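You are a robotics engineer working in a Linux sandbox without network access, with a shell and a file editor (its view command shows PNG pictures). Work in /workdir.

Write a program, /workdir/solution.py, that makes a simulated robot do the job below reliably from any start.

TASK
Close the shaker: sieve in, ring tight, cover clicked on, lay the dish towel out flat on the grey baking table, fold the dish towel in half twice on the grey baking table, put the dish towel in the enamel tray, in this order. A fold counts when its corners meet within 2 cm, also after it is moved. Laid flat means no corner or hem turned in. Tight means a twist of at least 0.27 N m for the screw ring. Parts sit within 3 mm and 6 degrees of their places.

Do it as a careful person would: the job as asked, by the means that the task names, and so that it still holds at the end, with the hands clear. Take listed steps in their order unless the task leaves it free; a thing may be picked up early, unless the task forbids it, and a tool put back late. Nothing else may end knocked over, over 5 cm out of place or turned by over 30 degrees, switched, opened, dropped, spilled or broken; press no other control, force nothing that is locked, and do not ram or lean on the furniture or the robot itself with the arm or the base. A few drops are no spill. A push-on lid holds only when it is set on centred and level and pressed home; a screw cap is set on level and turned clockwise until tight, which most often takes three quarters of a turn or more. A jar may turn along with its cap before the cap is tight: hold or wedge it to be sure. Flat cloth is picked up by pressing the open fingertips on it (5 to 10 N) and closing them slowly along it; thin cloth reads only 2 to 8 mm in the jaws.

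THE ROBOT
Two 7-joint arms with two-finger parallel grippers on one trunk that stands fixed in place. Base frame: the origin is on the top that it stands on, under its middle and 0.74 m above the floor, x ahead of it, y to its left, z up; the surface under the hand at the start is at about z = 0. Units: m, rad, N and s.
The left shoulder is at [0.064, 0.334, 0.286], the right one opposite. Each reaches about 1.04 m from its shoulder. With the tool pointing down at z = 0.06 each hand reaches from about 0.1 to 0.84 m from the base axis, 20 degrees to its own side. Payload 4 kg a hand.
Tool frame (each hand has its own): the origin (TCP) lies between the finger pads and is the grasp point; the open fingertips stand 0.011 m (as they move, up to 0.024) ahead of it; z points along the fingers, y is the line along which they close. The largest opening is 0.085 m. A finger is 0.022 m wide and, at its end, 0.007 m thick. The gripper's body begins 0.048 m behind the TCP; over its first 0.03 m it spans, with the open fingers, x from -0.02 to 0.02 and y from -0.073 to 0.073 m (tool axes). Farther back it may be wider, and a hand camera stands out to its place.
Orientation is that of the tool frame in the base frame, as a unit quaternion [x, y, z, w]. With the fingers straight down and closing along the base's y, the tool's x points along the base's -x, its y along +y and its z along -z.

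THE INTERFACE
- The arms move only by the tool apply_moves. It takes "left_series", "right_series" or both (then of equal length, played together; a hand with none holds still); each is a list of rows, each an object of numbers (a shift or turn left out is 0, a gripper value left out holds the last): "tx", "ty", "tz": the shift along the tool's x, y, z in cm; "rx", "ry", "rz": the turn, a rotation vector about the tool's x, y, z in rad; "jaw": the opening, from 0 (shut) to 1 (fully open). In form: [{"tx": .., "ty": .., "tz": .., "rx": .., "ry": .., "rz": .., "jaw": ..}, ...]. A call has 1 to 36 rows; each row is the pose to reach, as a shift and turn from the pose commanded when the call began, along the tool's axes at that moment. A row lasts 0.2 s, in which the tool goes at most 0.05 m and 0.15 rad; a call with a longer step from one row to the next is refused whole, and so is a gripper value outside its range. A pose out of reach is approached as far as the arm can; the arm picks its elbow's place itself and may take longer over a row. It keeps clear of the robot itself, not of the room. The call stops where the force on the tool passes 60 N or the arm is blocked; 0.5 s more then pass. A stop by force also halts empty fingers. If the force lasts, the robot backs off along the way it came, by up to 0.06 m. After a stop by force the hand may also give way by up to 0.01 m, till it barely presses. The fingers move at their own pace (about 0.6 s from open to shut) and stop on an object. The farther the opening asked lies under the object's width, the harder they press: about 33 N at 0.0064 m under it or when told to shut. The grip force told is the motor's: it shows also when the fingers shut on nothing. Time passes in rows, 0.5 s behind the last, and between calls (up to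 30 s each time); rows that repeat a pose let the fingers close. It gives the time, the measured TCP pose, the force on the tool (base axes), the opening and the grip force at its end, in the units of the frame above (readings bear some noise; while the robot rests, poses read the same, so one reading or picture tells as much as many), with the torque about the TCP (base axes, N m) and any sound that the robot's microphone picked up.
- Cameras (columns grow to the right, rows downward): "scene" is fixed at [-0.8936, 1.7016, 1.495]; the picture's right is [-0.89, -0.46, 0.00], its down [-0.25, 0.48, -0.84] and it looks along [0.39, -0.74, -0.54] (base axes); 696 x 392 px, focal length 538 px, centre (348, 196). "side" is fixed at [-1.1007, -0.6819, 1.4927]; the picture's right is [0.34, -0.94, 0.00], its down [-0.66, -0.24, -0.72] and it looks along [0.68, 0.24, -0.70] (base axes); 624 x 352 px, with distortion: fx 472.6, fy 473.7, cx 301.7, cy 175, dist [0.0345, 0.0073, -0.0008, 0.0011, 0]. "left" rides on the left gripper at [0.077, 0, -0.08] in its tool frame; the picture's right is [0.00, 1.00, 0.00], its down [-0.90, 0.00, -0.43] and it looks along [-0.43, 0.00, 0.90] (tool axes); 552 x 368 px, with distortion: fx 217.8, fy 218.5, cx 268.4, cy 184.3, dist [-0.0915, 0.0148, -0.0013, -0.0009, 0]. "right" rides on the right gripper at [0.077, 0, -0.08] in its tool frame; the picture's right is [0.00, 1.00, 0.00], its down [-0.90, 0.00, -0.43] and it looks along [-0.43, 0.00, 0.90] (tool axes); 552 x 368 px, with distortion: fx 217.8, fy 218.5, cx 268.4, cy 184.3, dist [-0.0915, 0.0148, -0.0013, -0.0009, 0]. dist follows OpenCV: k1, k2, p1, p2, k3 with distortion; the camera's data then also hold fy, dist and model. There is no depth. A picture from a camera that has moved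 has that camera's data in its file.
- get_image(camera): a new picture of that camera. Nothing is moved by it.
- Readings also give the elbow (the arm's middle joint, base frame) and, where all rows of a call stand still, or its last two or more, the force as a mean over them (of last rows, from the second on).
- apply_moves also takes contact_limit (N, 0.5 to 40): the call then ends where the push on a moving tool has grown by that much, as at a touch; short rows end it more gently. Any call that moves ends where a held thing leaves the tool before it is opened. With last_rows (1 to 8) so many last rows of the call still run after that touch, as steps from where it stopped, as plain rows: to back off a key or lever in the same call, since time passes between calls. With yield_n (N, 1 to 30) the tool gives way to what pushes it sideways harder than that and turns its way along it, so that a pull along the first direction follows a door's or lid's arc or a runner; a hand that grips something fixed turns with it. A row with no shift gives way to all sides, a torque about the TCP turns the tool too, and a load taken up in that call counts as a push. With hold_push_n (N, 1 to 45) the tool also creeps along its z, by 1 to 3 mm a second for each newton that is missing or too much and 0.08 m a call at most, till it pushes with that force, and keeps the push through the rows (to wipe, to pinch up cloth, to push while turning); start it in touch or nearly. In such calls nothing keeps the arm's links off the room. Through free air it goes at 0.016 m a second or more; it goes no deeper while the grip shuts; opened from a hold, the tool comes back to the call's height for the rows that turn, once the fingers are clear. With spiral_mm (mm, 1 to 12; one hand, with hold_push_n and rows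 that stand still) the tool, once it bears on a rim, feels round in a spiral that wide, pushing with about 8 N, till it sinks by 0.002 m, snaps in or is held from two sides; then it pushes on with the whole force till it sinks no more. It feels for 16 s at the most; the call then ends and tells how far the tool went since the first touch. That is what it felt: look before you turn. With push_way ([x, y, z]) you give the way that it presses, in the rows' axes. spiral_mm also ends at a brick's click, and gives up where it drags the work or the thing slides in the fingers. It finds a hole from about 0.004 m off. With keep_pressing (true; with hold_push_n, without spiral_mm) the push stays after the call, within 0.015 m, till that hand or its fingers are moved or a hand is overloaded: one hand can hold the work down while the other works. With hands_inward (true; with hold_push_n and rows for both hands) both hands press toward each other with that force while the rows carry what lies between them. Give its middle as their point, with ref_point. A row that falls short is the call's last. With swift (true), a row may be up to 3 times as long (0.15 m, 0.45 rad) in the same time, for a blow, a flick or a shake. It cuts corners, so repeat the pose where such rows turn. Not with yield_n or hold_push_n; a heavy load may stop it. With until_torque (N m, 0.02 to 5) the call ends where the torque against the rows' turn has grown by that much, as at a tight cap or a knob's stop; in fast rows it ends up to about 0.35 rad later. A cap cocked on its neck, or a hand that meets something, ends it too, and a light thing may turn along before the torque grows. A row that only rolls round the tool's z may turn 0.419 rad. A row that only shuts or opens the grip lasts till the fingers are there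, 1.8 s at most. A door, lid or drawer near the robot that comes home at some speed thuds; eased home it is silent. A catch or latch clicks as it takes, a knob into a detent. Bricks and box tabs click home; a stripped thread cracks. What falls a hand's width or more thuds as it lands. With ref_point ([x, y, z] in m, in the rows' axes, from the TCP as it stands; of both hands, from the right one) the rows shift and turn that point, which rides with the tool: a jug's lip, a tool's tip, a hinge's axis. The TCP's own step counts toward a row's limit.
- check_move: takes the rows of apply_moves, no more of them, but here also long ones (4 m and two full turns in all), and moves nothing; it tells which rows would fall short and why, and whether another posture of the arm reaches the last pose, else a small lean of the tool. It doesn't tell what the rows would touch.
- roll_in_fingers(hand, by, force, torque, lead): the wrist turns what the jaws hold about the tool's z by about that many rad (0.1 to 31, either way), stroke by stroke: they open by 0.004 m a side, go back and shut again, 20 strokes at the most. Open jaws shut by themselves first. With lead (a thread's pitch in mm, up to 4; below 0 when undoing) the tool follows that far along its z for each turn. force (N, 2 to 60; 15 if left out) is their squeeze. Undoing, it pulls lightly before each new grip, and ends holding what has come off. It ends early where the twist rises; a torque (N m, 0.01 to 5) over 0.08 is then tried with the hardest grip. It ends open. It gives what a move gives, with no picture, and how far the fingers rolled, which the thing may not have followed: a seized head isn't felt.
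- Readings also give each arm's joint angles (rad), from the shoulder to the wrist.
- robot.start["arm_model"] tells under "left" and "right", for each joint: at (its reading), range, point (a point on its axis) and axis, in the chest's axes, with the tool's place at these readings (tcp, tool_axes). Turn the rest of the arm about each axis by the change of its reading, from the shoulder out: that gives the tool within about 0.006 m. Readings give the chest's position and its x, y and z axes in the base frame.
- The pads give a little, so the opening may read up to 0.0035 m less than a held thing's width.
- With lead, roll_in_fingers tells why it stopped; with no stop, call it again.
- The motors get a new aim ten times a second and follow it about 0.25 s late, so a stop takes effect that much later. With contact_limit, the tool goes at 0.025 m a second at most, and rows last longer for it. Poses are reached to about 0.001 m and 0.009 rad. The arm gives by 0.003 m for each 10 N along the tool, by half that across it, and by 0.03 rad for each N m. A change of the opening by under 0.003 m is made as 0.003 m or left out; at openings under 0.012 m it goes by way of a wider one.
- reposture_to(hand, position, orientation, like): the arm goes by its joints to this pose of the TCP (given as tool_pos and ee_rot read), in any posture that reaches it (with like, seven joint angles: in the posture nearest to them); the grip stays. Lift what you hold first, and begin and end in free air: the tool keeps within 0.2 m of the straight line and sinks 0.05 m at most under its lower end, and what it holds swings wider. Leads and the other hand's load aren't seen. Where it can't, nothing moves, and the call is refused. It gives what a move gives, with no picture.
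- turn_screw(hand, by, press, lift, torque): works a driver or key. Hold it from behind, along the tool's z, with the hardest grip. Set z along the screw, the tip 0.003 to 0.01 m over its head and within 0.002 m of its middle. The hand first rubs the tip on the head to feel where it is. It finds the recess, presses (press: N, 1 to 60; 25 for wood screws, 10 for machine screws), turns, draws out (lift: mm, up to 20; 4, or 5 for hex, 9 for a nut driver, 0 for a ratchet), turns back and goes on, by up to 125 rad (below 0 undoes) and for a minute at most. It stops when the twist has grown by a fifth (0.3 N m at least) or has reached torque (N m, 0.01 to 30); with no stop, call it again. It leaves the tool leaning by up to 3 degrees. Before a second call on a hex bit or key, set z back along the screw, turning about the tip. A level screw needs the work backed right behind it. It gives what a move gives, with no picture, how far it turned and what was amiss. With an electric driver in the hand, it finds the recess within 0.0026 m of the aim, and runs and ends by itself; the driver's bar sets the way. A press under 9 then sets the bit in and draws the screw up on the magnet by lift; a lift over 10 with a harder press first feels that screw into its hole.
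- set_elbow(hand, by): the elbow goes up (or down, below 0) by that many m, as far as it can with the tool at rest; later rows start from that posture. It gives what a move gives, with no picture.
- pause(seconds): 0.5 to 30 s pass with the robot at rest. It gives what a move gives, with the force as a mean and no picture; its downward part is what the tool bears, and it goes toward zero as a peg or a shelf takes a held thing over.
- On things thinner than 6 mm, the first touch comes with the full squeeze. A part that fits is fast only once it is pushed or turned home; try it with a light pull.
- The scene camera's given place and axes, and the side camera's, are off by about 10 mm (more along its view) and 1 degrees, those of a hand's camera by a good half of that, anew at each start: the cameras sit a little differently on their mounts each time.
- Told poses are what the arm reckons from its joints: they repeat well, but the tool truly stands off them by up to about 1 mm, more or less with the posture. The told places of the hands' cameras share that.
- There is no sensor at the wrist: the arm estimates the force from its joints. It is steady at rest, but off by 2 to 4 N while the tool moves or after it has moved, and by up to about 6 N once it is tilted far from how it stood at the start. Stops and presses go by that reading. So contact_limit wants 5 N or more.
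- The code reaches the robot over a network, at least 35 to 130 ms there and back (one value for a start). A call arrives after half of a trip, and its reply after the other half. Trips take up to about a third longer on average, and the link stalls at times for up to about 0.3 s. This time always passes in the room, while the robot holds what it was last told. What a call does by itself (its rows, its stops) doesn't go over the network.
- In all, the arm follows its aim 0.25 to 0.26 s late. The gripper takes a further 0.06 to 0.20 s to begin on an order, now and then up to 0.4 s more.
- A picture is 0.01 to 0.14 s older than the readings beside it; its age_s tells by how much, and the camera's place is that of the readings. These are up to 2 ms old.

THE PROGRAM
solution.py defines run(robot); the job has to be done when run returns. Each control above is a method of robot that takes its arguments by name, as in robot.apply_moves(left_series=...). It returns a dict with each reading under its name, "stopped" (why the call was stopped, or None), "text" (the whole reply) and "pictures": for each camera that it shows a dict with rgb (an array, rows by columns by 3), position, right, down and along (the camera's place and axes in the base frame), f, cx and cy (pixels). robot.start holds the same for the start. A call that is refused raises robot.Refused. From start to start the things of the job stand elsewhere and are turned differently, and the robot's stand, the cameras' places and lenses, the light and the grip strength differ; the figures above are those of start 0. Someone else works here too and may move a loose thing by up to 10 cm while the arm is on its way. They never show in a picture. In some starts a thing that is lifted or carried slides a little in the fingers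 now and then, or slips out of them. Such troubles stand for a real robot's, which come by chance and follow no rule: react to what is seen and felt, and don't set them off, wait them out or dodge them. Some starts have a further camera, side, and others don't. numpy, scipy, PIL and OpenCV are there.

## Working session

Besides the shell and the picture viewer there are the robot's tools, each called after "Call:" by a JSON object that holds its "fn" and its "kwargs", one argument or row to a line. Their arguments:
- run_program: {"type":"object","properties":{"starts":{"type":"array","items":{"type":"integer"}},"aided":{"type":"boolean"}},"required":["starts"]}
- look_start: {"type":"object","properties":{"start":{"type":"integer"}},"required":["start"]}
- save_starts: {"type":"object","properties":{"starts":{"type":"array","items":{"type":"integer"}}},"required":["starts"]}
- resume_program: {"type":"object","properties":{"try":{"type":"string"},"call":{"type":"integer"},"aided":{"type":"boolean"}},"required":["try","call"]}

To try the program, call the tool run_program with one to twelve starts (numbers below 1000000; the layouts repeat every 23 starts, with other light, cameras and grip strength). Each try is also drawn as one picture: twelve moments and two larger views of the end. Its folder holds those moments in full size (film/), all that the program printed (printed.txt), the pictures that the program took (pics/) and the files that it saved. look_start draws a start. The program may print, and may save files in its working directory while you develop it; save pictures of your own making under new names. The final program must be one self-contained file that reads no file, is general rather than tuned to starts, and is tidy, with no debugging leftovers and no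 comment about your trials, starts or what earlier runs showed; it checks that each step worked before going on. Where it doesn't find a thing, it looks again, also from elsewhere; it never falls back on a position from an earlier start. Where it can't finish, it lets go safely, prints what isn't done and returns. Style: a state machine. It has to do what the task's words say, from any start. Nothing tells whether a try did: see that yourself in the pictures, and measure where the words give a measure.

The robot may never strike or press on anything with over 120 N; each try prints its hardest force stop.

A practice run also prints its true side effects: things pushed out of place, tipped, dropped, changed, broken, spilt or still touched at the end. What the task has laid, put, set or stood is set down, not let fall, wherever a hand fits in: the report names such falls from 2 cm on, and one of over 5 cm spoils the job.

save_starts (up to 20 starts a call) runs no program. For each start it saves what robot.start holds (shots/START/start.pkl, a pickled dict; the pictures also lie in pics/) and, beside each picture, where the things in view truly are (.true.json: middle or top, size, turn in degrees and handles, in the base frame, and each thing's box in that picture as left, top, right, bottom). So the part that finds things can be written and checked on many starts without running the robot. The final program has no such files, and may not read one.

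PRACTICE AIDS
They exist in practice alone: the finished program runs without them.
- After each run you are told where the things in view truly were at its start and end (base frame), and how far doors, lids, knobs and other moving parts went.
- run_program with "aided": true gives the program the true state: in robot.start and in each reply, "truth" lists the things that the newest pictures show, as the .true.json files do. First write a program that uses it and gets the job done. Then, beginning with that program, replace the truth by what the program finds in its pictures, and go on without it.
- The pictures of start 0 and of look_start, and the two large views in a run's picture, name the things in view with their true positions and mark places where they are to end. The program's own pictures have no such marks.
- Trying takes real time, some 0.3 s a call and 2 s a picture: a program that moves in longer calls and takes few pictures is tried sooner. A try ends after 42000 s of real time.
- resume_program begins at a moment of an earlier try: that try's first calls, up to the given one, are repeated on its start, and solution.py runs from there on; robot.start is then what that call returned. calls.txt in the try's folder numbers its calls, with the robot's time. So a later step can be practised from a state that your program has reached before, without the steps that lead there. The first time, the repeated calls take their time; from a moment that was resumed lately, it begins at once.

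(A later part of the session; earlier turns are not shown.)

```bash
cd /workdir; cat src/d_shaker.py
```

```text
# ---------------------------------------------------------------- closing the shaker

def upright(axis):
    """The turn that takes the vertical to this axis."""
    return turned(unit(np.cross(Z, axis)) * math.acos(min(1.0, axis[2])))


def grip_place(part, base, axis, axes):
    """Where the TCP stands when the lowest corners of the pads are at the part's grip height."""
    width, height = part.grip
    lean = axes[:, 0] @ axis
    crossing = -np.clip(0.014 * lean, -0.007, 0.007)
    return base + axis * (height + (0.011 - abs(crossing)) * abs(lean)) - axes @ [crossing, 0, tip_ahead(width)]


class Shaker:
    """The right hand fetches the parts; the left one holds the can while they are screwed and pressed on."""

    CARRY = 0.175               # height of the TCP above everything on the board
    PLAY = 0.022                # how much wider than a part the jaws come down
    TWIST = 0.45                # N m, with a margin over what counts as tight
    LEFT_REST = vec(0.45, 0.40, 0.25), down(0.25 * PI, 0.5)

    def __init__(self, arms, eyes):
        self.arms, self.eyes = arms, eyes
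        self.board, self.can = None, None
        self.loose = {}                     # poses of the parts that lie about
        self.stack = {CAN: 0}               # the can and the parts on it, with the heights of their undersides
        self.carried = None                 # the part in the right hand and its pose in the tool's frame
        self.turned = 0                     # how far the ring has been screwed on
        self.tried = []                     # the parts, places and hand axes of grips that came to nothing
        self.way_out = None                 # how the left hand gets away from the can that it holds

    # -- seeing

    def find_board(self):
        for spot in ((0.27, 0.0), (0.45, -0.3), (0.3, -0.6), (0.5, 0.1)):
            self.arms.reposture('right', vec(*spot, 0.23), down(heading(spot - SHOULDER['right'][:2]) + 1.15 * PI, LOOK_DOWN))
            view = self.eyes.look('right')
            board = Board.rough(view)
            if board:
                return board, view
        raise Failed('the board with the shaker was not found')

    def prepare(self):
        """Find the board and calibrate both cameras on it, then find the parts."""
        self.arms.reposture('left', *self.LEFT_REST)
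        left = [self.eyes.look('left')]
        self.board, first = self.find_board()
        views = [first] + self.views_round(((0.12, -0.02, 0.18), 1.85, 0.55), ((0, -0.1, 0.19), 1.5, LOOK_DOWN),
                                           ((-0.01, -0.04, 0.2), 1.1, 0.3))
        self.board = calibrate(views)
        self.arms.travel('right', self.board.centre + vec(0.03, -0.1, 0.2), down(1.4 * PI, LOOK_DOWN))
        for offset, yaw, pitch in (((0.2, 0.02, 0.17), 0.1, 0.6), ((0.22, -0.03, 0.12), 0, 1.2)):
            left.append(self.eyes.look_from('left', self.board.centre + offset, down(yaw * PI, pitch)))
        calibrate(left, self.board)
        self.arms.travel('left', *self.LEFT_REST)
        self.find_parts(views + [self.eyes.look('right')])

    def views_round(self, *stations):
        load = self.carried and self.carried[0].solid(*self.carried[1])
        return [self.eyes.look_from('right', self.board.centre + offset, down(yaw * PI, pitch), load)
                for offset, yaw, pitch in stations]

    def survey(self, turn=0):
        """Look over the board and its surroundings anew."""
        self.rise()
        stations = [((0.13, -0.03, 0.2), 1.5, LOOK_DOWN), ((0, -0.04, 0.2), 1.3, LOOK_DOWN), ((0.06, -0.12, 0.2), 1.5, LOOK_DOWN)]
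        wider = [((0.2, 0.08, 0.22), 1.5, 0.3), ((0.2, -0.17, 0.22), 1.5, LOOK_DOWN)]
        self.find_parts(self.views_round(*(wider if turn else []), *stations), 0.21 + 0.09 * turn)

    def find_parts(self, views, reach=0.21):
        """Find the can, by what is or might be on top of it, and then the loose parts."""
        places = grid(self.board.centre, reach, 0.003)
        self.can, self.loose = None, {}
        feet, axes = CAN.resting(self.board, places)
        tops = [*self.stack.items(), *[(p, p.lands) for p in PARTS if p not in self.stack][:1]]
        score, pose = max((search(top, views, feet + Z * height, axes, lambda _: (0.003, 0.003)) for top, height in tops),
                          key=lambda fit: fit[0])
        if score < 0.25:
            return
        self.can = CAN.resting(self.board, pose[0])[0]
        for part in (RING, COVER, SIEVE):
            if part not in self.stack and not (self.carried and part is self.carried[0]):
                others = self.others(part).items()
                free = np.all([norm((places - base)[:, :2]) > part.radius + other.radius - 0.006 for other, (base, _) in others], axis=0)
                score, pose = search(part, views, *part.resting(self.board, places[free]), lambda base: part.slack(self.board, base),
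                                     [other.solid(*pose) for other, pose in others])
                if score > 0.25:
                    self.loose[part] = pose

    def others(self, part):
        return {CAN: (self.can, Z), **{p: pose for p, pose in self.loose.items() if p is not part}}

    def locate(self, part):
        """Make sure that the can's place is known; tells whether this part's is."""
        for turn in range(2):
            if self.can is None or not (part is CAN or part in self.loose):
                self.survey(turn)
        if self.can is None:
            raise Failed('the can was not found')
        return part in self.loose

    def sight(self, part, base, axis, view, solids=(), reach=0.012):
        """Where a part is that should be near this pose, as one picture shows it; None if it is not there."""
        bases = grid(base, reach, 0.001) + Z * base[2]
        scores = part.evidence(bases, np.tile(axis, (len(bases), 1)), [view], solids)
        slack = (0.002, 0.003 if axis[2] > 0.998 else 0.01)
        base, axis, share = part.fit(bases[scores.argmax()], axis, [view], solids, (2.5, 1.5, 1.5), slack)
        say('sight', part.name, base, 'score %.2f share %.2f' % (scores.max(), share), 'true', (thing(self.arms, part) or {}).get('centre'))  # DEV
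        return (base, axis) if scores.max() > 0.25 and share > 0.55 and scores.max() * share > 0.22 else None

    def sight_can(self, view, solids=()):
        """Update the can's place from a picture of its top; tells whether it is still there."""
        top, height = list(self.stack.items())[-1]
        pose = self.sight(top, self.can + Z * height, Z, view, solids)
        self.can = pose and at_height(pose[0], self.can[2])
        return pose is not None

    def sight_held(self):
        """Update where the carried part, which may have slid, is in the fingers; gives the view and the part's hull."""
        part, (offset, axis) = self.carried
        view, place, frame = self.eyes.look('right'), self.arms.place('right'), self.arms.axes('right')
        base, seen, share = max((part.fit(place + frame @ offset - Z * slid, frame @ axis, [view], (), (6, 3, 2, 1.5), (0.008, 0.02))
                                 for slid in (0, 0.008)), key=lambda fit: fit[2])
        say('held', part.name, frame.T @ (base - place), 'was', offset, frame.T @ seen, share)  # DEV
        if share > 0.6:
            self.carried = part, (frame.T @ (base - place), axis)
        return view, part.solid(base, seen)

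    def look_down_on_can(self):
        axes = down(1.25 * PI, LOOK_DOWN)
        self.rise()
        return self.eyes.look_from('right', self.can + Z * 0.165 - unit(axes[:, 0] * [1, 1, 0]) * 0.04, axes)

    def see_can(self):
        """Look straight down on the can, and search for it if it has been moved."""
        for _ in range(3):
            self.locate(CAN)
            if self.sight_can(self.look_down_on_can()):
                return
        raise Failed('the can cannot be made out')

    # -- planning

    def room(self, position, axes, width, part=None):
        """Least distance of a hand from the can, the loose parts other than `part`, the board and the table."""
        centres, radii = hand_spheres(position, axes, width)
        gaps = [centres[:, 2] + 0.008, np.hypot(np.maximum(self.board.beyond(centres)[0], 0),
                                                np.maximum(centres[:, 2] - BOARD_TOP, 0)) + 0.008]
        for other, (base, axis) in self.others(part).items():
            if other is not part:
                top = base[2] + (0.11 if other is CAN else other.height + other.radius * norm(axis[:2]))
                gaps.append(np.hypot(np.maximum(norm((centres - base)[:, :2]) - other.radius, 0),
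                                     np.maximum(centres[:, 2] - top, 0)))
        return (np.min(gaps, axis=0) - radii).min()

    def plan_grip(self, part, base, axis, usual=False):
        """A way to the part: high point, hover point, grip point and the hand's axes. None if there is none."""
        plans, width = [], part.grip[0] + self.PLAY
        for yaw in np.arange(0.75, 2.3, 1 / 12) * PI:
            for pitch in (LOOK_DOWN,) if usual else (LOOK_DOWN, 0.2, 0.65, 0, 0.9):
                axes = upright(axis) @ down(yaw, pitch)
                goal = grip_place(part, base, axis, axes)
                hover = goal + axis * 0.045
                tried = sum(np.trace(axes.T @ old) > 2.85 for kind, _, old in self.tried if kind is part)
                for back in (0, 0.12):
                    high = at_height(hover - axes[:, 2] * back, self.CARRY)
                    room = min(self.room(p, axes, width, part) for p in (goal, hover, 0.7 * hover + 0.3 * high, 0.3 * hover + 0.7 * high))
                    wrist = goal - axes[:, 2] * 0.3
                    crowding = max(0, 0.2 - norm((wrist - SHOULDER['left'])[:2]))
                    cost = (abs(yaw - 1.45 * PI) * 0.3 + (pitch != LOOK_DOWN) * 0.6 + abs(axes[2, 1]) * 3
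                            + max(0, 0.008 - room) * 300 + crowding * 15 + tried + back * (1 if crowding == 0 else -1))
                    if room > 0.004:
                        plans.append((cost, high, hover, goal, axes))
        for _, high, hover, goal, axes in sorted(plans, key=lambda plan: plan[0])[:30]:
            if self.arms.reaches('right', to(high, axes, width), to(hover), to(goal)):
                say('grip plan', part.name, 'cost %.2f' % _, 'z', axes[:, 2], 'x', axes[:, 0], 'room', self.room(goal, axes, width, part))  # DEV
                return high, hover, goal, axes
        return None

    # -- handling

    def rise(self):
        place = self.arms.place('right')
        if place[2] < self.CARRY - 0.01:
            self.arms.move('right', to(at_height(place, self.CARRY)))

    def to_hub(self):
        self.rise()
        self.unwind()
        self.arms.travel('right', self.board.centre + vec(0.05, -0.05, self.CARRY), down(1.4 * PI, LOOK_DOWN))

    def unwind(self):
        """Give the right arm a plain posture again if its wrist has gone round the far side of its straight pose."""
        for place in ((0.3, 0, 0.24), (0.42, -0.1, 0.3), (0.45, -0.35, 0.35)):
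            if abs(self.arms.reading['right_joint angles'][4]) > 1.3:
                with contextlib.suppress(Failed):
                    self.arms.move('right', to(place))
                with contextlib.suppress(Failed):
                    self.arms.reposture('right', place, down(1.25 * PI, 0.2))

    def check_hold(self):
        part = self.carried[0]
        if not part.grip[0] - 0.005 < self.arms.width('right') < 2 * part.radius + 0.003:
            self.carried = None
            raise Failed(f'the {part.name} is not in the jaws')

    def pick(self, part):
        """Take a part up from where it lies."""
        arms, (base, axis) = self.arms, self.loose[part]
        self.unwind()
        plan = self.plan_grip(part, base, axis)
        if plan is None:
            self.to_hub()
            plan = self.plan_grip(part, base, axis)
        if plan is None:
            del self.loose[part]
            raise Failed(f'no grip on the {part.name} is within reach')
        high, hover, goal, axes = plan
        del self.loose[part]
        confirmed = any(kind is part and norm(place - base) < 0.003 for kind, place, _ in self.tried)
        self.tried.append((part, base, axes))
        arms.move('right', to(high, axes, part.grip[0] + self.PLAY), to(hover))
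        pose = self.sight(part, base, axis, self.eyes.look('right'), [CAN.solid(self.can, Z)], 0.006)
        if pose is None and not confirmed:
            arms.move('right', to(high))
            raise Failed(f'the {part.name} is not where it lay')
        base, axis = pose or (base, axis)
        goal = grip_place(part, base, axis, axes)
        arms.move('right', to(goal + axis * 0.02))
        if arms.feel('right', goal - arms.place('right'), 9) and norm(arms.place('right') - goal) > 0.003:
            arms.move('right', to(hover), to(high))
            raise Failed(f'the fingers came down on the {part.name}')
        arms.go({'right': to(goal, width=part.grip[0] + 0.005)}, {'right': to(width=part.grip[0] - 0.006), 'rows': 2})
        frame = arms.axes('right')
        self.carried = part, (frame.T @ (base - arms.place('right')) * [1, 0, 1], unit(frame.T @ axis * [1, 0, 1]))
        self.check_hold()
        arms.move('right', to(hover), to(high))
        self.unwind()
        self.check_hold()
        self.tried.pop()

    def put_aside(self):
        """Set the carried part down flat on a free spot."""
        arms, (part, held) = self.arms, self.carried
        self.locate(CAN)
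        spots = grid(self.board.centre, 0.2, 0.01)
        beyond = self.board.beyond(spots)[0]
        spots = spots[(beyond < -0.02) | (beyond > part.radius + 0.02)]
        free = np.min([norm((spots - base)[:, :2]) - other.radius * (2 if other is CAN else 1)
                       for other, (base, _) in self.others(part).items()], axis=0)
        cramped = np.maximum(0.46 - norm((spots - SHOULDER['right'])[:, :2]), 0)
        cost = norm(spots - self.board.centre - X * 0.04) - 4 * np.minimum(free, 0.065) + 5 * cramped + (spots[:, 0] < 0.09)
        pitch = math.atan2(held[1][0], -held[1][2])
        self.rise()
        arms.move('right', to(self.board.centre + vec(0.05, -0.04, self.CARRY), down(1.45 * PI, pitch)))
        for spot in spots[np.argsort(cost)[:40:2]]:
            base = part.resting(self.board, spot)[0]
            for yaw in (1.5, 1.25, 1.75, 1.0):
                axes = down(yaw * PI, pitch)
                goal = base - axes @ held[0]
                way = to(at_height(goal, self.CARRY), axes), to(goal + Z * 0.016)
                if self.room(goal, axes, part.grip[0] + self.PLAY, part) > 0.006 and arms.reaches('right', *way):
                    arms.move('right', *way)
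                    self.check_hold()
                    arms.feel('right', -Z * 0.022)
                    self.let_go()
                    self.loose[part] = base, Z
                    return
        raise Failed(f'there is no free spot for the {part.name}')

    def let_go(self):
        self.arms.leave({'right': to(width=self.arms.width('right') + 0.014), 'rows': 3})
        self.carried = None
        self.arms.leave({'right': to(at_height(self.arms.place('right'), self.CARRY))})

    def fetch(self, part):
        """Take a part up in the usual grip, in which the camera looks down its axis."""
        for _ in range(3):
            level = self.loose[part][1][2] > 0.998
            self.pick(part)
            axis = self.carried[1][1]
            if level and abs(math.atan2(axis[0], -axis[2]) - LOOK_DOWN) < 0.05 and abs(self.arms.width('right') - part.grip[0]) < 0.003:
                return
            self.put_aside()
        raise Failed(f'the {part.name} could not be gripped squarely')

    def set_on(self):
        """Set the carried part on the can."""
        arms, part = self.arms, self.carried[0]

        def held():
            return arms.axes('right') @ self.carried[1][0]

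        for yaw in (1.25, 1.5, 1.1, 1.35):
            self.locate(CAN)
            axes = down(yaw * PI, LOOK_DOWN)
            stand = self.can + Z * 0.115 - unit(axes[:, 0] * [1, 1, 0]) * 0.062 - axes @ self.carried[1][0]
            arms.move('right', to(at_height(arms.place('right'), self.CARRY)), to(at_height(stand, self.CARRY), axes), to(stand), to())
            self.check_hold()
            view, load = self.sight_held()
            if not self.sight_can(view, [load]):
                continue
            goal = self.can + Z * part.lands - held()
            above = goal + Z * (0.025 if part is RING else 0.014)
            arms.move('right', to(at_height(goal, stand[2])), to(above))
            arms.settle('right', above, axes)
            touched = arms.feel('right', goal - arms.place('right') - Z * 0.009)
            if arms.place('right')[2] > goal[2] + 0.003:
                self.sight_held()
            short = (arms.place('right') + held() - self.can)[2] - part.lands
            say('set', part.name, touched, 'short', short, 'off', (arms.place('right') - goal)[:2], 'true', thing(arms, part), thing(arms, 'shaker can'))  # DEV
            if touched and short < 0.004:
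                return self.let_go()
        raise Failed(f'the {part.name} does not go on')

    def mount(self, part):
        """Fetch a part, set it on the can and see that it sits there. If it lies nowhere else, it may be there already."""
        if part in self.stack:
            return self.see_can()
        if self.locate(part):
            self.fetch(part)
            self.set_on()
        base, _, share = part.fit(self.can + Z * part.lands, Z, [self.look_down_on_can()], (), (4, 2, 1.5), (0.005, 0.003))
        say('sits', part.name, base - self.can - Z * part.lands, share, 'true', thing(self.arms, part), thing(self.arms, 'shaker can'))  # DEV
        if share < 0.7 or norm((base - self.can)[:2]) > 0.005:
            raise Failed(f'the {part.name} does not sit on the can')
        self.stack[part] = part.lands

    def hold_can(self):
        """The left hand takes the can low down from the side."""
        arms, ways = self.arms, []
        self.arms.move('right', to(at_height(arms.place('right'), self.CARRY + 0.02), down(1.1 * PI, 0.2)))
        arms.travel('left', self.can + vec(0.17, 0.03, 0.14), down(0.05 * PI, 1.1), OPEN)
        for angle in (0, -0.15, 0.2, -0.3, 0.4, 0.7, -0.5, 1.0):
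            axes, out = down(angle, 1.4), turned(Z * angle)[:, 0]
            goal = at_height(self.can + out * 0.004, 0.046)
            way = [goal + out * 0.1 + Z * 0.05, goal + out * 0.065 + Z * 0.003, goal]
            room = min(self.room(p, axes, OPEN, CAN) for p in way + [(way[1] + goal) / 2])
            ways.append((max(0, 0.012 - room), len(ways), way, axes))
        for lack, _, way, axes in sorted(ways):
            if lack < 0.009 and arms.reaches('left', *[to(p, axes) for p in way]):
                arms.move('left', *[to(p, axes) for p in way[:2]])
                if arms.feel('left', way[2] - arms.place('left'), 10) and norm(arms.place('left') - way[2]) > 0.01:
                    arms.move('left', to(way[1]), to(way[0]))
                    raise Failed('the left hand met something on its way to the can')
                arms.go({'left': to(way[2], width=0.062), 'rows': 2}, {'left': to(width=0.046), 'rows': 2})
                self.way_out = way[1::-1]
                if abs(arms.width('left') - 2 * CAN.radius) > 0.004:
                    raise Failed('the left hand missed the can')
                if not self.sight_can(self.eyes.look('right')):
                    raise Failed('the can is not in sight')
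                return
        raise Failed('the left hand cannot reach the can')

    def release_can(self):
        if self.way_out:
            self.arms.leave({'left': to(width=OPEN), 'rows': 3})
            self.arms.move('left', *[to(p) for p in self.way_out])
            self.way_out = None
        self.arms.travel('left', *self.LEFT_REST)

    # -- steps

    def put_sieve_in(self):
        self.mount(SIEVE)

    def screw_ring_on(self):
        arms = self.arms
        self.mount(RING)
        self.hold_can()
        goal = self.can + Z * (RING.seat + 0.006 + tip_ahead(RING.grip[0]))
        arms.move('right', to(goal + Z * 0.04, down(PI), 0.078), to(goal))
        arms.settle('right', goal, down(PI))
        for _ in range(2):
            text = arms.call('roll_in_fingers', hand='right', by=12, force=20, torque=self.TWIST, lead=3)['text']
            self.turned += number_after('fingers rolled:', text)
            self.stack[RING] = RING.seat
            say('true', thing(arms, RING), thing(arms, 'shaker can'))  # DEV
            if 'torque asked' in text:
                break
        arms.leave({'right': to(width=0.08)})
        arms.leave({'right': to(at_height(goal, self.CARRY))})
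        self.eyes.look('left')  # DEV
        self.release_can()
        if 'torque asked' not in text or self.turned < 3:
            raise Failed('the ring did not come tight')

    def click_cover_on(self):
        arms = self.arms
        self.mount(COVER)
        self.hold_can()
        axes = down(1.1 * PI)
        home = self.can + Z * (COVER.seat + COVER.height + tip_ahead(0.016))
        arms.move('right', to(home + Z * 0.04, axes, 0.016), to(home + Z * 0.014))
        arms.feel('right', -Z * 0.018)
        snapped = self.press_home()
        short = (arms.place('right') - home)[2]
        arms.leave({'right': to(at_height(home, self.CARRY))})
        self.eyes.look('left')  # DEV
        say('pressed', snapped, short, 'true', thing(arms, COVER), thing(arms, 'shaker can'))  # DEV
        self.release_can()
        if not snapped and short > 0.001:
            raise Failed('the cover did not click on')

    def press_home(self):
        """Press harder and harder, up to 55 N; tells whether the cover was heard to snap."""
        for push in (20, 36, 45, 50, 55):
            if push <= 45:
                reply = self.arms.call('apply_moves', right_series=[{}] * 6, hold_push_n=push)
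            else:
                further = np.clip(0.03 * (push - self.arms.force('right')[2]), 0, 0.2)
                reply = self.arms.call('apply_moves', right_series=[{'tz': float(further)}] * 3)
            if any(word in reply['text'] for word in ('snap', 'click')):
                return True
        return False

    def recover(self):
        """After a failure: nothing in the hands, both clear of the can, and nothing taken for known."""
        if self.board is None:
            return
        if self.carried and self.arms.width('right') < self.carried[0].grip[0] - 0.005:
            self.carried = None
        self.arms.leave({'right': to(at_height(self.arms.place('right'), max(self.CARRY, self.arms.place('right')[2])))})
        self.release_can()
        self.unwind()
        self.can = None
        if self.carried:
            self.put_aside()
            self.can = None


def number_after(label, text):
    return float(text.split(label)[1].split()[0]) if label in text else 0.0
```

```bash
cd /workdir; cat src/a_base.py; cat dev/t.py; cat dev/build.py
```

```text
"""Close a shaker, then lay out, fold and put away a dish towel, with two arms and their hand cameras."""
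import collections
import contextlib
import itertools
import math
import os, pickle, time  # DEV

import cv2
import numpy as np
from scipy.interpolate import CubicHermiteSpline
from scipy.ndimage import gaussian_filter1d, minimum_filter1d
from scipy.optimize import least_squares
from scipy.spatial.transform import Rotation as Rot

PI = math.pi
X, Y, Z = np.eye(3)
HANDS = ('left', 'right')
SIDE = {'left': 1, 'right': -1}
OTHER = {'left': 'right', 'right': 'left'}
SHOULDER = {h: np.array([0.06, 0.33 * SIDE[h], 0.286]) for h in HANDS}
OPEN = 0.085                    # widest opening of the jaws
LOOK_DOWN = 0.44                # pitch of a hand whose camera looks straight down
WALL_X, WALL_Y = 0.73, -0.925
CUPBOARD_X, CUPBOARD_Z = 0.405, 0.745
_log = []  # DEV
def say(*a):  # DEV
    if not _log: _log.append(open('log.txt', 'a', buffering=1))  # DEV
    print(*[np.round(x, 4).tolist() if isinstance(x, (np.ndarray, float)) else x for x in a], file=_log[0])  # DEV


class Failed(Exception):
    """A step did not work out; the state machine decides what follows."""


class Parted(Failed):
    """A move ended because something that the fingers touched has left them."""


# ---------------------------------------------------------------- geometry

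def vec(*values):
    return np.array(values, float)


def norm(v):
    return np.linalg.norm(v, axis=-1)


def unit(v):
    return np.asarray(v, float) / np.maximum(norm(v), 1e-12)[..., None]


def turned(rotvec):
    return Rot.from_rotvec(rotvec).as_matrix()


def at_height(p, z):
    return vec(p[0], p[1], z)


def heading(v):
    return math.atan2(v[1], v[0])


def wrapped(angle, period=2 * PI):
    return (angle + period / 2) % period - period / 2


def down(yaw, pitch=0.0):
    """Fingers down. At yaw pi the camera is on the +x side; pitch leans the fingers toward the camera."""
    return turned(Z * yaw) @ np.diag([-1.0, 1.0, -1.0]) @ turned(Y * pitch)


def inward(hand, pitch, swing=0.0):
    """Fingers leaning toward the other arm with the camera beneath; swing points them toward +x."""
    return down(PI + SIDE[hand] * (PI / 2 + swing), -pitch)


def tip_ahead(width):
    """How far the fingertips stand ahead of the TCP at an opening."""
    return 0.011 + 0.013 * (1 - (width / OPEN) ** 2)


def to(position=None, axes=None, width=None):
    """One hand's part of a key pose; what is left out stays as it is."""
    return None if position is None else np.array(position, float), axes, width


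def hand_spheres(position, axes, width):
    """Centres and radii of spheres that stand for the fingers, the gripper, its camera and the wrist."""
    tip, half = tip_ahead(width), width / 2
    finger = [(half + 0.0035, tip - 0.003, 0.003), (half + 0.005, tip - 0.016, 0.005),
              (half + 0.009, tip - 0.034, 0.008), (0.6 * half + 0.036, -0.06, 0.013)]
    balls = [(x * max(0.004, 0.011 - r), y * s, z, r) for y, z, r in finger for x in (-1, 1) for s in (-1, 1)]
    balls += [(0, 0, -0.075, 0.03), (0, 0, -0.11, 0.042), (0, 0, -0.2, 0.05), (0, 0, -0.31, 0.055),
              (0.077, 0, -0.085, 0.025), (0.06, 0, -0.17, 0.04)]
    balls = np.array(balls)
    return position + balls[:, :3] @ axes.T, balls[:, 3]


def room_clearance(position, axes):
    """Distance of a hand's body from the table, the walls and the cupboard."""
    centres, radii = hand_spheres(position, axes, 0.04)
    x, y, z = centres[-10:].T
    cupboard = np.hypot(np.maximum(CUPBOARD_X - x, 0), np.maximum(CUPBOARD_Z - z, 0))
    return (np.min([cupboard, WALL_X - x, y - WALL_Y, z], axis=0) - radii[-10:]).min()


# ---------------------------------------------------------------- motion

class Chain:
    """Kinematics of one arm, used to choose plain elbow-up postures."""

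    def __init__(self, start, hand):
        model, chest = start['arm_model'][hand], np.array(start['chest position'])
        self.at, self.range = np.array(model['at']), np.array(model['range'])
        self.points, self.axes = np.array(model['point']) + chest, unit(model['axis'])
        self.tcp = np.array(model['tcp']) + chest
        self.tool = Rot.from_matrix(np.array(model['tool_axes']).T).as_matrix()

    def forward(self, joints):
        axes, shift = np.eye(3), np.zeros(3)
        for point, step in zip(self.points, turned(self.axes * (joints - self.at)[:, None])):
            shift, axes = shift + axes @ (point - step @ point), axes @ step
        return axes @ self.tcp + shift, axes @ self.tool

    def posture(self, position, axes):
        def misfit(joints):
            p, r = self.forward(joints)
            return np.r_[(p - position) * 10, Rot.from_matrix(r.T @ axes).as_rotvec() * 3,
                         joints * [0, 0.002, 0.02, 0, 0.004, 0, 0.002]]

        low, high = self.range[:, 0] + 0.05, self.range[:, 1] - 0.05
        low[5] = 0.05
        base = heading(position - self.points[0]) * self.axes[0][2]
        seeds = [np.clip([base, 0.5, 0, 1.6, 0, 1.0, roll], low + 0.01, high - 0.01) for roll in (0, 2, -2)]
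        return min((least_squares(misfit, q, bounds=(low, high)) for q in seeds), key=lambda fit: fit.cost).x


class Arms:
    """Moves both hands through key poses given in the base frame, and keeps the newest readings."""

    def __init__(self, robot):
        self.robot, self.reading = robot, robot.start
        self.calls, self.truth = 0, robot.start.get('truth')  # DEV
        if 'arm_model' not in robot.start: robot.start['arm_model'] = pickle.load(open('/workdir/shots/0/start.pkl', 'rb'))['arm_model']; robot.start.setdefault('chest position', [0, 0, 0.2858])  # DEV
        self.chain = {h: Chain(robot.start, h) for h in HANDS}

    def place(self, hand):
        return np.array(self.reading[hand + '_tool_pos'])

    def axes(self, hand):
        return Rot.from_quat(self.reading[hand + '_ee_rot']).as_matrix()

    def width(self, hand):
        return self.reading[hand + '_gripper_width']

    def force(self, hand):
        return np.array(self.reading[hand + '_force'])

    def call(self, control, **arguments):
        t0 = time.time(); self.calls += 1  # DEV
        try:
            reply = getattr(self.robot, control)(**arguments)
        except self.robot.Refused as refusal:
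            say(self.calls, control, 'REFUSED', refusal)  # DEV
            raise Failed(f'{control} was refused: {refusal}') from None
        if 'left_tool_pos' in reply:
            self.reading = reply
            say(self.calls, control[:5], 't=%.1f(%d)' % (reply['time'], time.time() - t0), *['%s %s F%s w%.4f g%d' % (h[0], np.round(self.place(h), 4).tolist(), reply[h + '_force'], self.width(h), reply[h + '_gripper_force']) for h in HANDS if h + '_series' in arguments or arguments.get('hand') == h])  # DEV
            [say('    |', l[:200]) for l in reply['text'].split('\n') if not l.startswith(('time:', 'left_', 'right_', 'chest', 'left joints', 'right joints', 'stops so'))]  # DEV
        if control == 'check_move' and 'short' in reply['text']: say(self.calls, 'check', reply['text'][:150])  # DEV
        if reply.get('truth'): self.truth = reply['truth']  # DEV
        return reply

    def series(self, hand, poses):
        """Rows for apply_moves that lead through these poses."""
        origin, frame = self.place(hand), self.axes(hand)
        rows = []
        for position, axes, width in poses:
            change = np.r_[frame.T @ (position - origin) * 100, Rot.from_matrix(frame.T @ axes).as_rotvec()]
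            rows.append(dict(zip(('tx', 'ty', 'tz', 'rx', 'ry', 'rz'), change.tolist())))
            if width is not None:
                rows[-1]['jaw'] = float(np.clip(width / OPEN, 0, 1))
        return rows

    def path(self, keys, step, soft):
        """One pose per row and hand. Corners are rounded over `soft` rows, else the ends are eased."""
        hands = [h for h in HANDS if any(h in key for key in keys)]
        now = {h: (self.place(h), self.axes(h)) for h in hands}
        poses = {h: [] for h in hands}
        for index, key in enumerate(keys):
            legs, count = {}, key.get('rows', 1)
            for h in hands:
                (p, r), (q, s, width) = now[h], key.get(h, to())
                now[h] = q, s = p if q is None else q, r if s is None else s
                legs[h] = p, r, q - p, Rot.from_matrix(r.T @ s).as_rotvec(), width
                count = max(count, math.ceil(max(norm(q - p) / step, norm(legs[h][3]) / 0.135)))
            shares = [1.0] * count
            if not soft and count >= 3 and index == len(keys) - 1:
                shares[-1:] = [0.7, 0.3]
            if not soft and count >= 3 and index == 0:
                shares[:1] = [0.3, 0.7]
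            for u in np.cumsum(shares) / sum(shares):
                for h, (p, r, shift, turn, width) in legs.items():
                    poses[h].append((p + shift * u, r @ turned(turn * u), width))
        for h in hands if soft else ():
            padded = [(self.place(h), self.axes(h), None)] * (soft - 1) + poses[h] + poses[h][-1:] * (soft - 1)
            windows = [padded[i:i + soft] for i in range(len(padded) - soft + 1)]
            poses[h] = [(np.mean([p for p, _, _ in w], axis=0),
                         Rot.from_matrix([r for _, r, _ in w]).mean().as_matrix(), w[0][2]) for w in windows]
        return poses

    def go(self, *keys, step=0.046, soft=0, **options):
        """Move through key poses, each a dict of hand: to(...), with 'rows' for its least duration."""
        poses = self.path(keys, step, soft)
        for h, rows in poses.items():
            least = min(0.008, room_clearance(self.place(h), self.axes(h)) - 0.002)
            if min(room_clearance(p, r) for p, r, _ in rows) < least:
                raise Failed(f'the {h} hand would come too near the furniture')
        count = len(next(iter(poses.values())))
        size = math.ceil(count / math.ceil(count / 36))
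        for first in range(0, count, size):
            rows = {h + '_series': self.series(h, poses[h][first:first + size]) for h in poses}
            reply = self.call('apply_moves', **rows, **options)
            if 'out of reach' in reply['text']:
                raise Failed('a pose was out of reach')
            if reply['stopped'] and 'as was asked' not in reply['text']:
                raise (Parted if 'left the tool' in reply['text'] else Failed)(reply['stopped'])
            if reply['stopped']:
                break
        return reply

    def move(self, hand, *keys, **options):
        return self.go(*[{hand: key} for key in keys], **options)

    def grip(self, hand, width, rows=2):
        return self.go({hand: to(width=width), 'rows': rows})

    def leave(self, *keys, **options):
        """Move with fingers that are not meant to keep what they touch."""
        for _ in range(3):
            with contextlib.suppress(Parted):
                return self.go(*keys, **options)
        return self.go(*keys, **options)

    def settle(self, hand, position, axes):
        """Take out what is left of the arm's following error."""
        if norm((self.place(hand) - position)[:2]) > 0.0005:
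            self.go({hand: to(position, axes), 'rows': 2})

    def feel(self, hand, shift, limit=6):
        """Move slowly until the hand or its load touches something; tells whether it did."""
        return bool(self.move(hand, to(self.place(hand) + shift), step=0.004, contact_limit=limit)['stopped'])

    def reaches(self, hand, *keys):
        poses = self.path([{hand: key} for key in keys], 1.0, 0)[hand]
        if min(room_clearance(p, r) for p, r, _ in poses) < 0.008:
            return False
        poses = poses[::-1][::math.ceil(len(poses) / 12)][::-1] if len(poses) > 36 else poses
        return 'fall short' not in self.call('check_move', **{hand + '_series': self.series(hand, poses)})['text']

    def reposture(self, hand, position, axes):
        position = np.array(position, float)
        self.call('reposture_to', hand=hand, position=position.tolist(),
                  orientation=Rot.from_matrix(axes).as_quat().tolist(),
                  like=self.chain[hand].posture(position, axes).tolist())

    def travel(self, hand, position, axes, width=None):
        """Go through free air: straight if the arm can, else by its joints."""
        if self.reaches(hand, to(position, axes, width)):
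            self.move(hand, to(position, axes, width))
        else:
            self.reposture(hand, position, axes)
            if width is not None:
                self.grip(hand, width)

FIRMLY={201,204,206,208,209,211}
def run(robot):
    if start_no()>=300:
        job=Job(robot); job.stop=('turn to towel',); return job.run()
    job=setup(robot); job.until=470
    def second():
        job.folding.second_fold(job.outline,job.corners,start_no() in FIRMLY); return 'find tray'
    def away():
        if job.arms.reading['time']<290: raise Failed('once more')
        return job.put_away()
    job.states['second fold']=State(second,5,8,'inspect half')
    job.states['put away']=State(away,6,8,'inspect')
    job.run('turn to towel')
import sys,glob,re
"usage: build.py [final] [test.py]"
parts=[open(f).read() for f in sorted(glob.glob('/workdir/src/[a-z]_*.py'))]
src=''.join(parts)
args=sys.argv[1:]
if 'final' in args:
    src=''.join(l for l in src.splitlines(True) if not l.rstrip().endswith('# DEV'))
    src=re.sub(r'\n{4,}','\n\n\n',src).rstrip()+'\n'
else:
    src+='\n'+open('/workdir/dev/hooks.py').read()
    for a in args: src+='\n'+open(a).read()
open('/workdir/solution.py','w').write(src)
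compile(src,'solution.py','exec')
```

```bash
cd /workdir; cat dev/hooks.py; cat dev/diff.py; cat /tmp/st.py; cat /tmp/mkview.py; for s in 200 201 202 204 205 206 207 209; do echo == $s; grep -E "^(STAGGER|CENTRED|FAILED|STATE (second|first|put|inspect tray)|INSIDE)" runs/113_start$s/log.txt; done
```

```text
def keep(arms, camera, picture, cam=None, tag=''):
    name='p%03d%s'%(arms.calls,camera[0])
    d=dict(picture); d['last']={k:v for k,v in arms.reading.items() if k not in('pictures','arm_model')}; d['truth']=arms.truth; d['cam']=camera
    if cam: d['mount']=cam.mount.copy(); d['grey']=cam.grey
    pickle.dump(d,open(name+'.pkl','wb'))
    cv2.imwrite(name+tag+'.png',picture['rgb'][:,:,::-1])
    if not tag: say(arms.calls,'pic',name)
def thing(arms,name):
    if not isinstance(name,str): name={'can':'shaker can','sieve':'sieve top','ring':'screw ring','cover':'dust cover'}[name.name]
    t=next((t for t in arms.truth or [] if t['name']==name),None)
    return t and {k:v for k,v in t.items() if k in('centre','tilt','own_corners','lies_open','yaw')}
    
def corners(arms):
    return np.array(thing(arms,'dish towel')['own_corners'])
def gaps(arms,tag):
    t=thing(arms,'dish towel')
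    if not t: return say('GAPS',tag,'unseen')
    c=np.array(t['own_corners']); D=lambda i,j:int(1000*norm(c[i]-c[j]))
    say('GAPS',tag,' '.join('(%d %d %d)'%tuple(np.round(p*1000)) for p in c),'01:%d 32:%d 03:%d 12:%d 02:%d 13:%d'%(D(0,1),D(3,2),D(0,3),D(1,2),D(0,2),D(1,3)),t.get('lies_open'))
def snap(eyes,tag,hands=HANDS):
    for h in hands:
        p=eyes.arms.call('get_image',camera=h)['pictures'][h]; keep(eyes.arms,h,p,eyes.cameras.get(h),tag)
    gaps(eyes.arms,tag)
def lowest(arms):
    t=thing(arms,'dish towel')
    if not t: return 'unseen'
    c=np.array(t['own_corners']); return 'true', int(c[:,2].argmin()), c[c[:,2].argmin()].tolist()
def draw(arms,o):
    p=o.plan; im=cv2.applyColorMap(np.clip((p.dye+0.2)*200,0,255).astype(np.uint8),cv2.COLORMAP_TURBO)
    for q,tr in zip(((o.points-p.origin)*1000).astype(int),o.true): im[q[0],q[1]]=255*tr
    t=thing(arms,'dish towel')
    for i,c in enumerate(t['own_corners'] if t else []):
        q=((np.array(c)-p.origin)*1000).astype(int); cv2.circle(im,(int(q[1]),int(q[0])),2,(255,0,255),-1)
    for tip in o.tips():
        q=((tip.place-p.origin)*1000).astype(int); r=(q+tip.out*30).astype(int); cv2.line(im,(int(q[1]),int(q[0])),(int(r[1]),int(r[0])),(255,255,255) if tip.angle<1.9 else (0,0,0),2)
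    cv2.imwrite('p%03dmap.png'%arms.calls,im[::-1,::-1]); gaps(arms,'survey')
def start_no(): return int(os.getcwd().split('start')[-1]) if 'start' in os.getcwd() else 0
def setup(robot):
    job=Job(robot); arms,eyes,sh=job.arms,job.eyes,job.shaker; f='/workdir/dev/state_%d.pkl'%start_no()
    if not os.path.exists(f):
        sh.prepare()
        pickle.dump(({h:(c.mount,c.grey) for h,c in eyes.cameras.items()},sh.can,[RING.solid(*sh.loose[RING])] if RING in sh.loose else []),open(f,'wb'))
    cams,can,red=pickle.load(open(f,'rb'))
    job.spreading,job.folding=[k(arms,eyes,Board(vec(0.135,0.16,0,0.1,0.125)),red) for k in (Spreading,Folding)]
    for h in HANDS: eyes.cameras[h].mount,eyes.cameras[h].grey=cams[h]
    return job
def peek(eyes,hand='left'):
    eyes.arms.call('get_image',camera=hand); return corners(eyes.arms)
def mm(v): return np.round(np.array(v)*1000).astype(int).tolist()
def restore(robot,run):
    import glob
    job=Job(robot); arms,eyes=job.arms,job.eyes
    for h in HANDS:
        d=pickle.load(open(sorted(glob.glob('/workdir/runs/%s/p*%s.pkl'%(run,h[0])))[-1],'rb'))
        eyes.cameras[h].mount,eyes.cameras[h].grey=d['mount'],d['grey']
    job.spreading,job.folding=[k(arms,eyes,Board(vec(0.135,0.16,0,0.1,0.125)),[RING.solid(vec(0.196,0.125,0.087),Z)]) for k in (Spreading,Folding)]
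    return job
def nearest_corner(arms,corner,out):
    t=thing(arms,'dish towel')
    if not t: return None
    c=np.array(t['own_corners']); i=int(norm(c-corner).argmin()); return 'c%d'%i, 'd', mm((corner-c[i])@out), 'z', mm(c[i,2])
import sys,re,numpy as np
for d in sys.argv[1:]:
    L=open(d+'/log.txt').read().split('\n'); last=None; on=False; out=[]
    for l in L:
        m=re.match(r'GAPS (\w+) (\(.*\)) 01',l)
        if m: c=np.array([[int(v) for v in p.split()] for p in re.findall(r'\(([-\d ]+)\)',m.group(2))]); tag=m.group(1)
        if l.startswith('CENTRED'):
            on=True; c0=last; far=np.argsort(-c0[:,0]); 
            up=[i for i in range(4) if i in ((0,3) if c0[[0,3],2].sum()>c0[[1,2],2].sum() else (1,2))]
            FU=[i for i in far[:2] if i in up][0]; FL=[i for i in far[:2] if i not in up][0]; NU=[i for i in far[2:] if i in up][0]; NL=[i for i in far[2:] if i not in up][0]
            out.append('\n%s init short far %d near %d |'%(d[5:],c0[FL,0]-c0[FU,0],c0[NU,0]-c0[NL,0]))
        elif m and on:
            if tag in('shut','closed','level','down'): out.append('%s far %d near %d (moved %d %d)|'%(tag,c[FL,0]-c[FU,0],c[NU,0]-c[NL,0],c0[FU,0]-c[FU,0],c[NU,0]-c0[NU,0]))
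            elif tag=='apex': out.append('apex far %d near %d, inner %d|'%(c[FU,2]-c[FL,2],c[NU,2]-c[NL,2],c[NL,2]-c[FL,2]))
            elif tag in('landed','survey'):
                out.append('%s far %d near %d, inner %d|'%(tag,c[FL,1]-c[FU,1],c[NL,1]-c[NU,1],c[FL,1]-c[NL,1])); on=tag!='survey'
        if m: last=c
    print(' '.join(out),end='')
print()
import sys,re,pickle,numpy as np,cv2,importlib.util
sys.path.insert(0,'/workdir')
src=open('/workdir/solution.py').read()
g={}
import os; os.chdir('/tmp')
exec(src[:src.index('class Towel:')].replace("say(","(lambda *a:0)(").replace("def (lambda *a:0)(","def say("),g)
os.chdir('/workdir')
ims=[]
for d in sys.argv[1:]:
    L=open(d+'/log.txt').read().split('\n')
    for i,l in enumerate(L):
        if l.startswith('GAPS survey'): gl=l
        if l.startswith('STAGGER'):
            n=[x for x in L[i-3:i] if ' pic ' in x][-1].split()[-1]
            im=cv2.imread(f'{d}/{n}.png'); h,w=im.shape[:2]
            c=im[45:165,190:320]; c=cv2.resize(c,None,fx=2.6,fy=2.6,interpolation=cv2.INTER_CUBIC)
            cv2.putText(c,d[5:]+' '+l[7:11],(4,14),0,0.5,(0,255,255),1)
            cv2.putText(c,gl[12:gl.index(' 01:')],(2,305),0,0.36,(0,255,255),1)
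            ims.append(c)
while len(ims)%5: ims.append(ims[0]*0)
cv2.imwrite('/tmp/m.png',np.vstack([np.hstack(ims[i:i+5]) for i in range(0,len(ims),5)]))
cam=g['Camera'](); cam.mount,cam.grey=p['mount'],p['grey']; h=p['cam']; LL=p['last']
view=g['View'](p,cam,(np.array(LL[h+'_tool_pos']),g['Rot'].from_quat(LL[h+'_ee_rot']).as_matrix(),LL[h+'_gripper_width']))
== 200
STATE first fold call 225 t 320.4
STATE second fold call 248 t 347.3
CENTRED [[461, 138, 0], [450, -102, 0]] [7.8, 10.0, 0.5, 3.5]
STAGGER 1 [548, 85, 4] [0.634, 0.7734, 0.0]
STATE put away call 275 t 391.7
STATE inspect tray call 283 t 407.4
INSIDE -0.0172 True
== 201
STATE first fold call 268 t 438.9
STATE second fold call 288 t 475.7
CENTRED [[455, 140, 0], [456, -102, 0]] [-0.2, -5.9, -1.5, -2.6]
STAGGER 1 [546, 73, 4] [0.626, 0.7798, 0.0]
STATE put away call 315 t 524.0
STATE inspect tray call 323 t 540.6
INSIDE -0.0225 True
== 202
STATE first fold call 195 t 317.9
STATE second fold call 214 t 343.9
CENTRED [[454, 143, 0], [449, -102, 0]] [2.3, -4.0, -2.2, -4.4]
STAGGER 13 [551, 82, 4] [0.6379, 0.7701, 0.0]
STATE put away call 241 t 390.2
STATE inspect tray call 249 t 409.8
INSIDE -0.0118 True
== 204
STATE first fold call 120 t 217.8
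STATE second fold call 139 t 244.2
CENTRED [[456, 141, 0], [451, -103, 0]] [2.3, 6.3, 3.5, 6.3]
FAILED second fold the right fingers did not get the right layers (2.6 mm)
FAILED inspect half the corners do not meet
FAILED spread the left fingers did not get the right layers (0.0 mm)
FAILED spread the left fingers did not get the right layers (0.0 mm)
== 205
FAILED untangle the left hand would come too near the furniture
STATE first fold call 169 t 279.6
STATE second fold call 188 t 304.8
CENTRED [[453, 142, 0], [451, -103, 0]] [-3.0, -7.5, 1.0, -6.5]
STAGGER 1 [549, 86, 4] [0.628, 0.7782, 0.0]
STATE put away call 216 t 345.2
STATE inspect tray call 224 t 360.6
INSIDE -0.0101 True
== 206
STATE first fold call 216 t 334.9
STATE second fold call 236 t 361.6
CENTRED [[454, 139, 0], [449, -102, 0]] [1.3, 4.7, 4.0, 4.9]
STAGGER 2 [543, 72, 4] [0.617, 0.7869, 0.0]
STATE put away call 263 t 404.4
STATE inspect tray call 271 t 419.9
INSIDE -0.0051 True
== 207
STATE first fold call 162 t 247.3
STATE second fold call 181 t 279.6
CENTRED [[454, 138, 0], [450, -103, 0]] [0.5, 3.0, 2.0, 4.8]
FAILED inspect quarter the corners do not meet
FAILED untangle a pose was out of reach
== 209
STATE first fold call 126 t 211.8
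STATE second fold call 145 t 239.5
CENTRED [[454, 141, 0], [448, -101, 0]] [0.5, -3.8, -2.0, -9.7]
FAILED inspect quarter the corners do not meet
STATE first fold call 295 t 465.8
STATE second fold call 314 t 493.6
CENTRED [[454, 136, 0], [447, -104, 0]] [-0.2, -2.4, 0.0, -5.3]
STAGGER 1 [542, 81, 4] [0.6227, 0.7825, 0.0]
STATE put away call 341 t 539.1
STATE inspect tray call 349 t 554.7
INSIDE -0.006 True
```

```bash
cd /workdir; grep -nE "^(STATE|FAILED|pressed|sight|sits|set )|\| " runs/113_start309/log.txt | cut -c1-220 | tail -40; cat runs/112_start309/printed.txt | head -20; cat runs/112_start309/calls.txt | tail -90 | cut -c1-150
```

```text
1:STATE look round call 0 t 0.0
26:STATE sieve call 24 t 35.3
30:sight sieve [0.2218, 0.2249, 0.0115] score 0.45 share 0.94 true [0.222, 0.224, 0.022]
38:sight can [0.1952, 0.1251, 0.0115] score 0.65 share 1.00 true [0.195, 0.125, 0.055]
42:    | stopped in row 7 (right hand): the force on the tool changed by as much as was asked; the commanded pose now lies on the row's line, as far along as the tool got
43:set sieve True short -0.0006 off [-0.0007, 0.0006] true {'centre': [0.194, 0.126, 0.101], 'yaw': -90.0, 'tilt': 0} {'centre': [0.195, 0.125, 0.055], 'yaw': -90.0, 'tilt': 0}
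48:sits sieve [-0.0006, 0.0007, 0.0014] 0.9792 true {'centre': [0.194, 0.126, 0.101], 'yaw': -90.0, 'tilt': 0} {'centre': [0.195, 0.125, 0.055], 'yaw': -90.0, 'tilt': 0}
49:STATE ring call 41 t 64.1
53:sight ring [0.0197, 0.1674, 0.0118] score 0.62 share 1.00 true [0.019, 0.167, 0.02]
61:sight sieve [0.1938, 0.1258, 0.092] score 0.49 share 1.00 true [0.194, 0.126, 0.101]
64:    | stopped in row 10 (right hand): the force on the tool changed by as much as was asked; the commanded pose now lies on the row's line, as far along as the tool got
65:set ring True short -0.0004 off [-0.0001, 0.0002] true {'centre': [0.194, 0.126, 0.099], 'yaw': -98.0, 'tilt': 0} {'centre': [0.194, 0.126, 0.055], 'yaw': -91.0, 'tilt': 0}
70:sits ring [0.0003, 0.0006, -0.0] 1.0 true {'centre': [0.194, 0.126, 0.099], 'yaw': -98.0, 'tilt': 0} {'centre': [0.194, 0.126, 0.055], 'yaw': -91.0, 'tilt': 0}
77:sight ring [0.1939, 0.1251, 0.0909] score 0.62 share 1.00 true [0.194, 0.125, 0.099]
81:    | fingers rolled: 9.268
82:    | strokes: 6
83:    | stopped: the twist at the wrist rose to the torque asked for
91:STATE cover call 75 t 174.8
95:sight cover [0.1046, 0.1066, 0.0114] score 0.22 share 0.46 true [0.1, 0.116, 0.019]
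97:FAILED cover the cover is not where it lay
100:STATE cover call 82 t 182.7
121:sight cover [0.0825, 0.157, 0.0114] score 0.55 share 1.00 true [0.082, 0.156, 0.019]
129:sight ring [0.1973, 0.1252, 0.0867] score 0.64 share 1.00 true [0.197, 0.125, 0.094]
133:    | stopped in row 7 (right hand): the force on the tool changed by as much as was asked; the commanded pose now lies on the row's line, as far along as the tool got
134:set cover True short -0.002 off [-0.0004, -0.0] true {'centre': [0.196, 0.125, 0.113], 'yaw': -36.0, 'tilt': 1} {'centre': [0.197, 0.125, 0.055], 'yaw': -103.0, 'tilt': 0}
139:sits cover [-0.0006, 0.0001, -0.0014] 1.0 true {'centre': [0.196, 0.125, 0.113], 'yaw': -36.0, 'tilt': 1} {'centre': [0.197, 0.125, 0.055], 'yaw': -103.0, 'tilt': 0}
146:sight cover [0.1968, 0.1251, 0.1064] score 0.64 share 1.00 true [0.196, 0.125, 0.113]
149:    | stopped in row 6 (right hand): the force on the tool changed by as much as was asked; the commanded pose now lies on the row's line, as far along as the tool got
153:    | heard: snap
155:    | stopped in row 1 (right hand): the held thing left the tool; the commanded pose is now the measured one
158:pressed True 0.0006 true {'centre': [0.197, 0.125, 0.109], 'yaw': -36.0, 'tilt': 0} {'centre': [0.197, 0.125, 0.055], 'yaw': -103.0, 'tilt': 0}
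162:STATE turn to towel call 128 t 243.7
cover, at 237 s: the cover did not click on
cover, at 290 s: the can cannot be made out
cover, at 358 s: the cover did not click on
cover, at 408 s: the can cannot be made out
Not done: cover clicked on, towel laid flat, first fold, second fold, towel in the tray
152 291.1 s apply_moves
153 291.3 s check_move
154 292.1 s apply_moves
155 292.2 s check_move
156 294.6 s apply_moves
157 294.7 s get_image
158 294.9 s check_move
159 297.2 s apply_moves
160 297.4 s get_image
161 297.5 s check_move
162 300.0 s apply_moves
163 300.1 s get_image
164 306.2 s check_move
165 308.7 s apply_moves
166 308.8 s get_image
167 309.1 s check_move
168 311.6 s apply_moves
169 311.7 s get_image
170 311.9 s check_move
171 314.2 s apply_moves
172 314.3 s get_image
173 314.4 s check_move
174 316.9 s apply_moves
175 317.0 s get_image
176 322.9 s check_move
177 325.4 s apply_moves
178 325.5 s get_image
179 327.5 s apply_moves
180 327.6 s check_move
181 330.0 s apply_moves
182 330.1 s check_move
183 332.0 s apply_moves
184 336.4 s apply_moves
185 338.9 s apply_moves
186 339.0 s get_image
187 340.4 s apply_moves
188 342.2 s apply_moves
189 344.1 s apply_moves
190 345.9 s apply_moves
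191 347.7 s apply_moves
192 348.9 s apply_moves
193 350.1 s apply_moves
194 351.1 s apply_moves
195 351.9 s apply_moves
196 353.9 s apply_moves
197 355.4 s apply_moves
198 355.5 s check_move
199 358.4 s apply_moves
200 359.2 s apply_moves
201 359.4 s check_move
202 360.2 s apply_moves
203 360.3 s check_move
204 363.3 s apply_moves
205 363.4 s get_image
206 363.6 s check_move
207 365.8 s apply_moves
208 365.9 s get_image
209 366.1 s check_move
210 368.4 s apply_moves
211 368.5 s get_image
212 373.7 s check_move
213 376.1 s apply_moves
214 376.2 s get_image
215 376.5 s check_move
216 378.8 s apply_moves
217 378.9 s get_image
218 379.1 s check_move
219 381.3 s apply_moves
220 381.4 s get_image
221 381.6 s check_move
222 383.9 s apply_moves
223 384.1 s get_image
224 389.5 s check_move
225 391.9 s apply_moves
226 392.1 s get_image
227 392.3 s check_move
228 394.6 s apply_moves
229 394.8 s get_image
230 394.9 s check_move
231 397.2 s apply_moves
232 397.3 s get_image
233 397.5 s check_move
234 399.8 s apply_moves
235 399.9 s get_image
236 405.5 s check_move
237 407.9 s apply_moves
238 408.0 s get_image
239 409.0 s apply_moves
240 409.1 s check_move
241 409.9 s apply_moves
```

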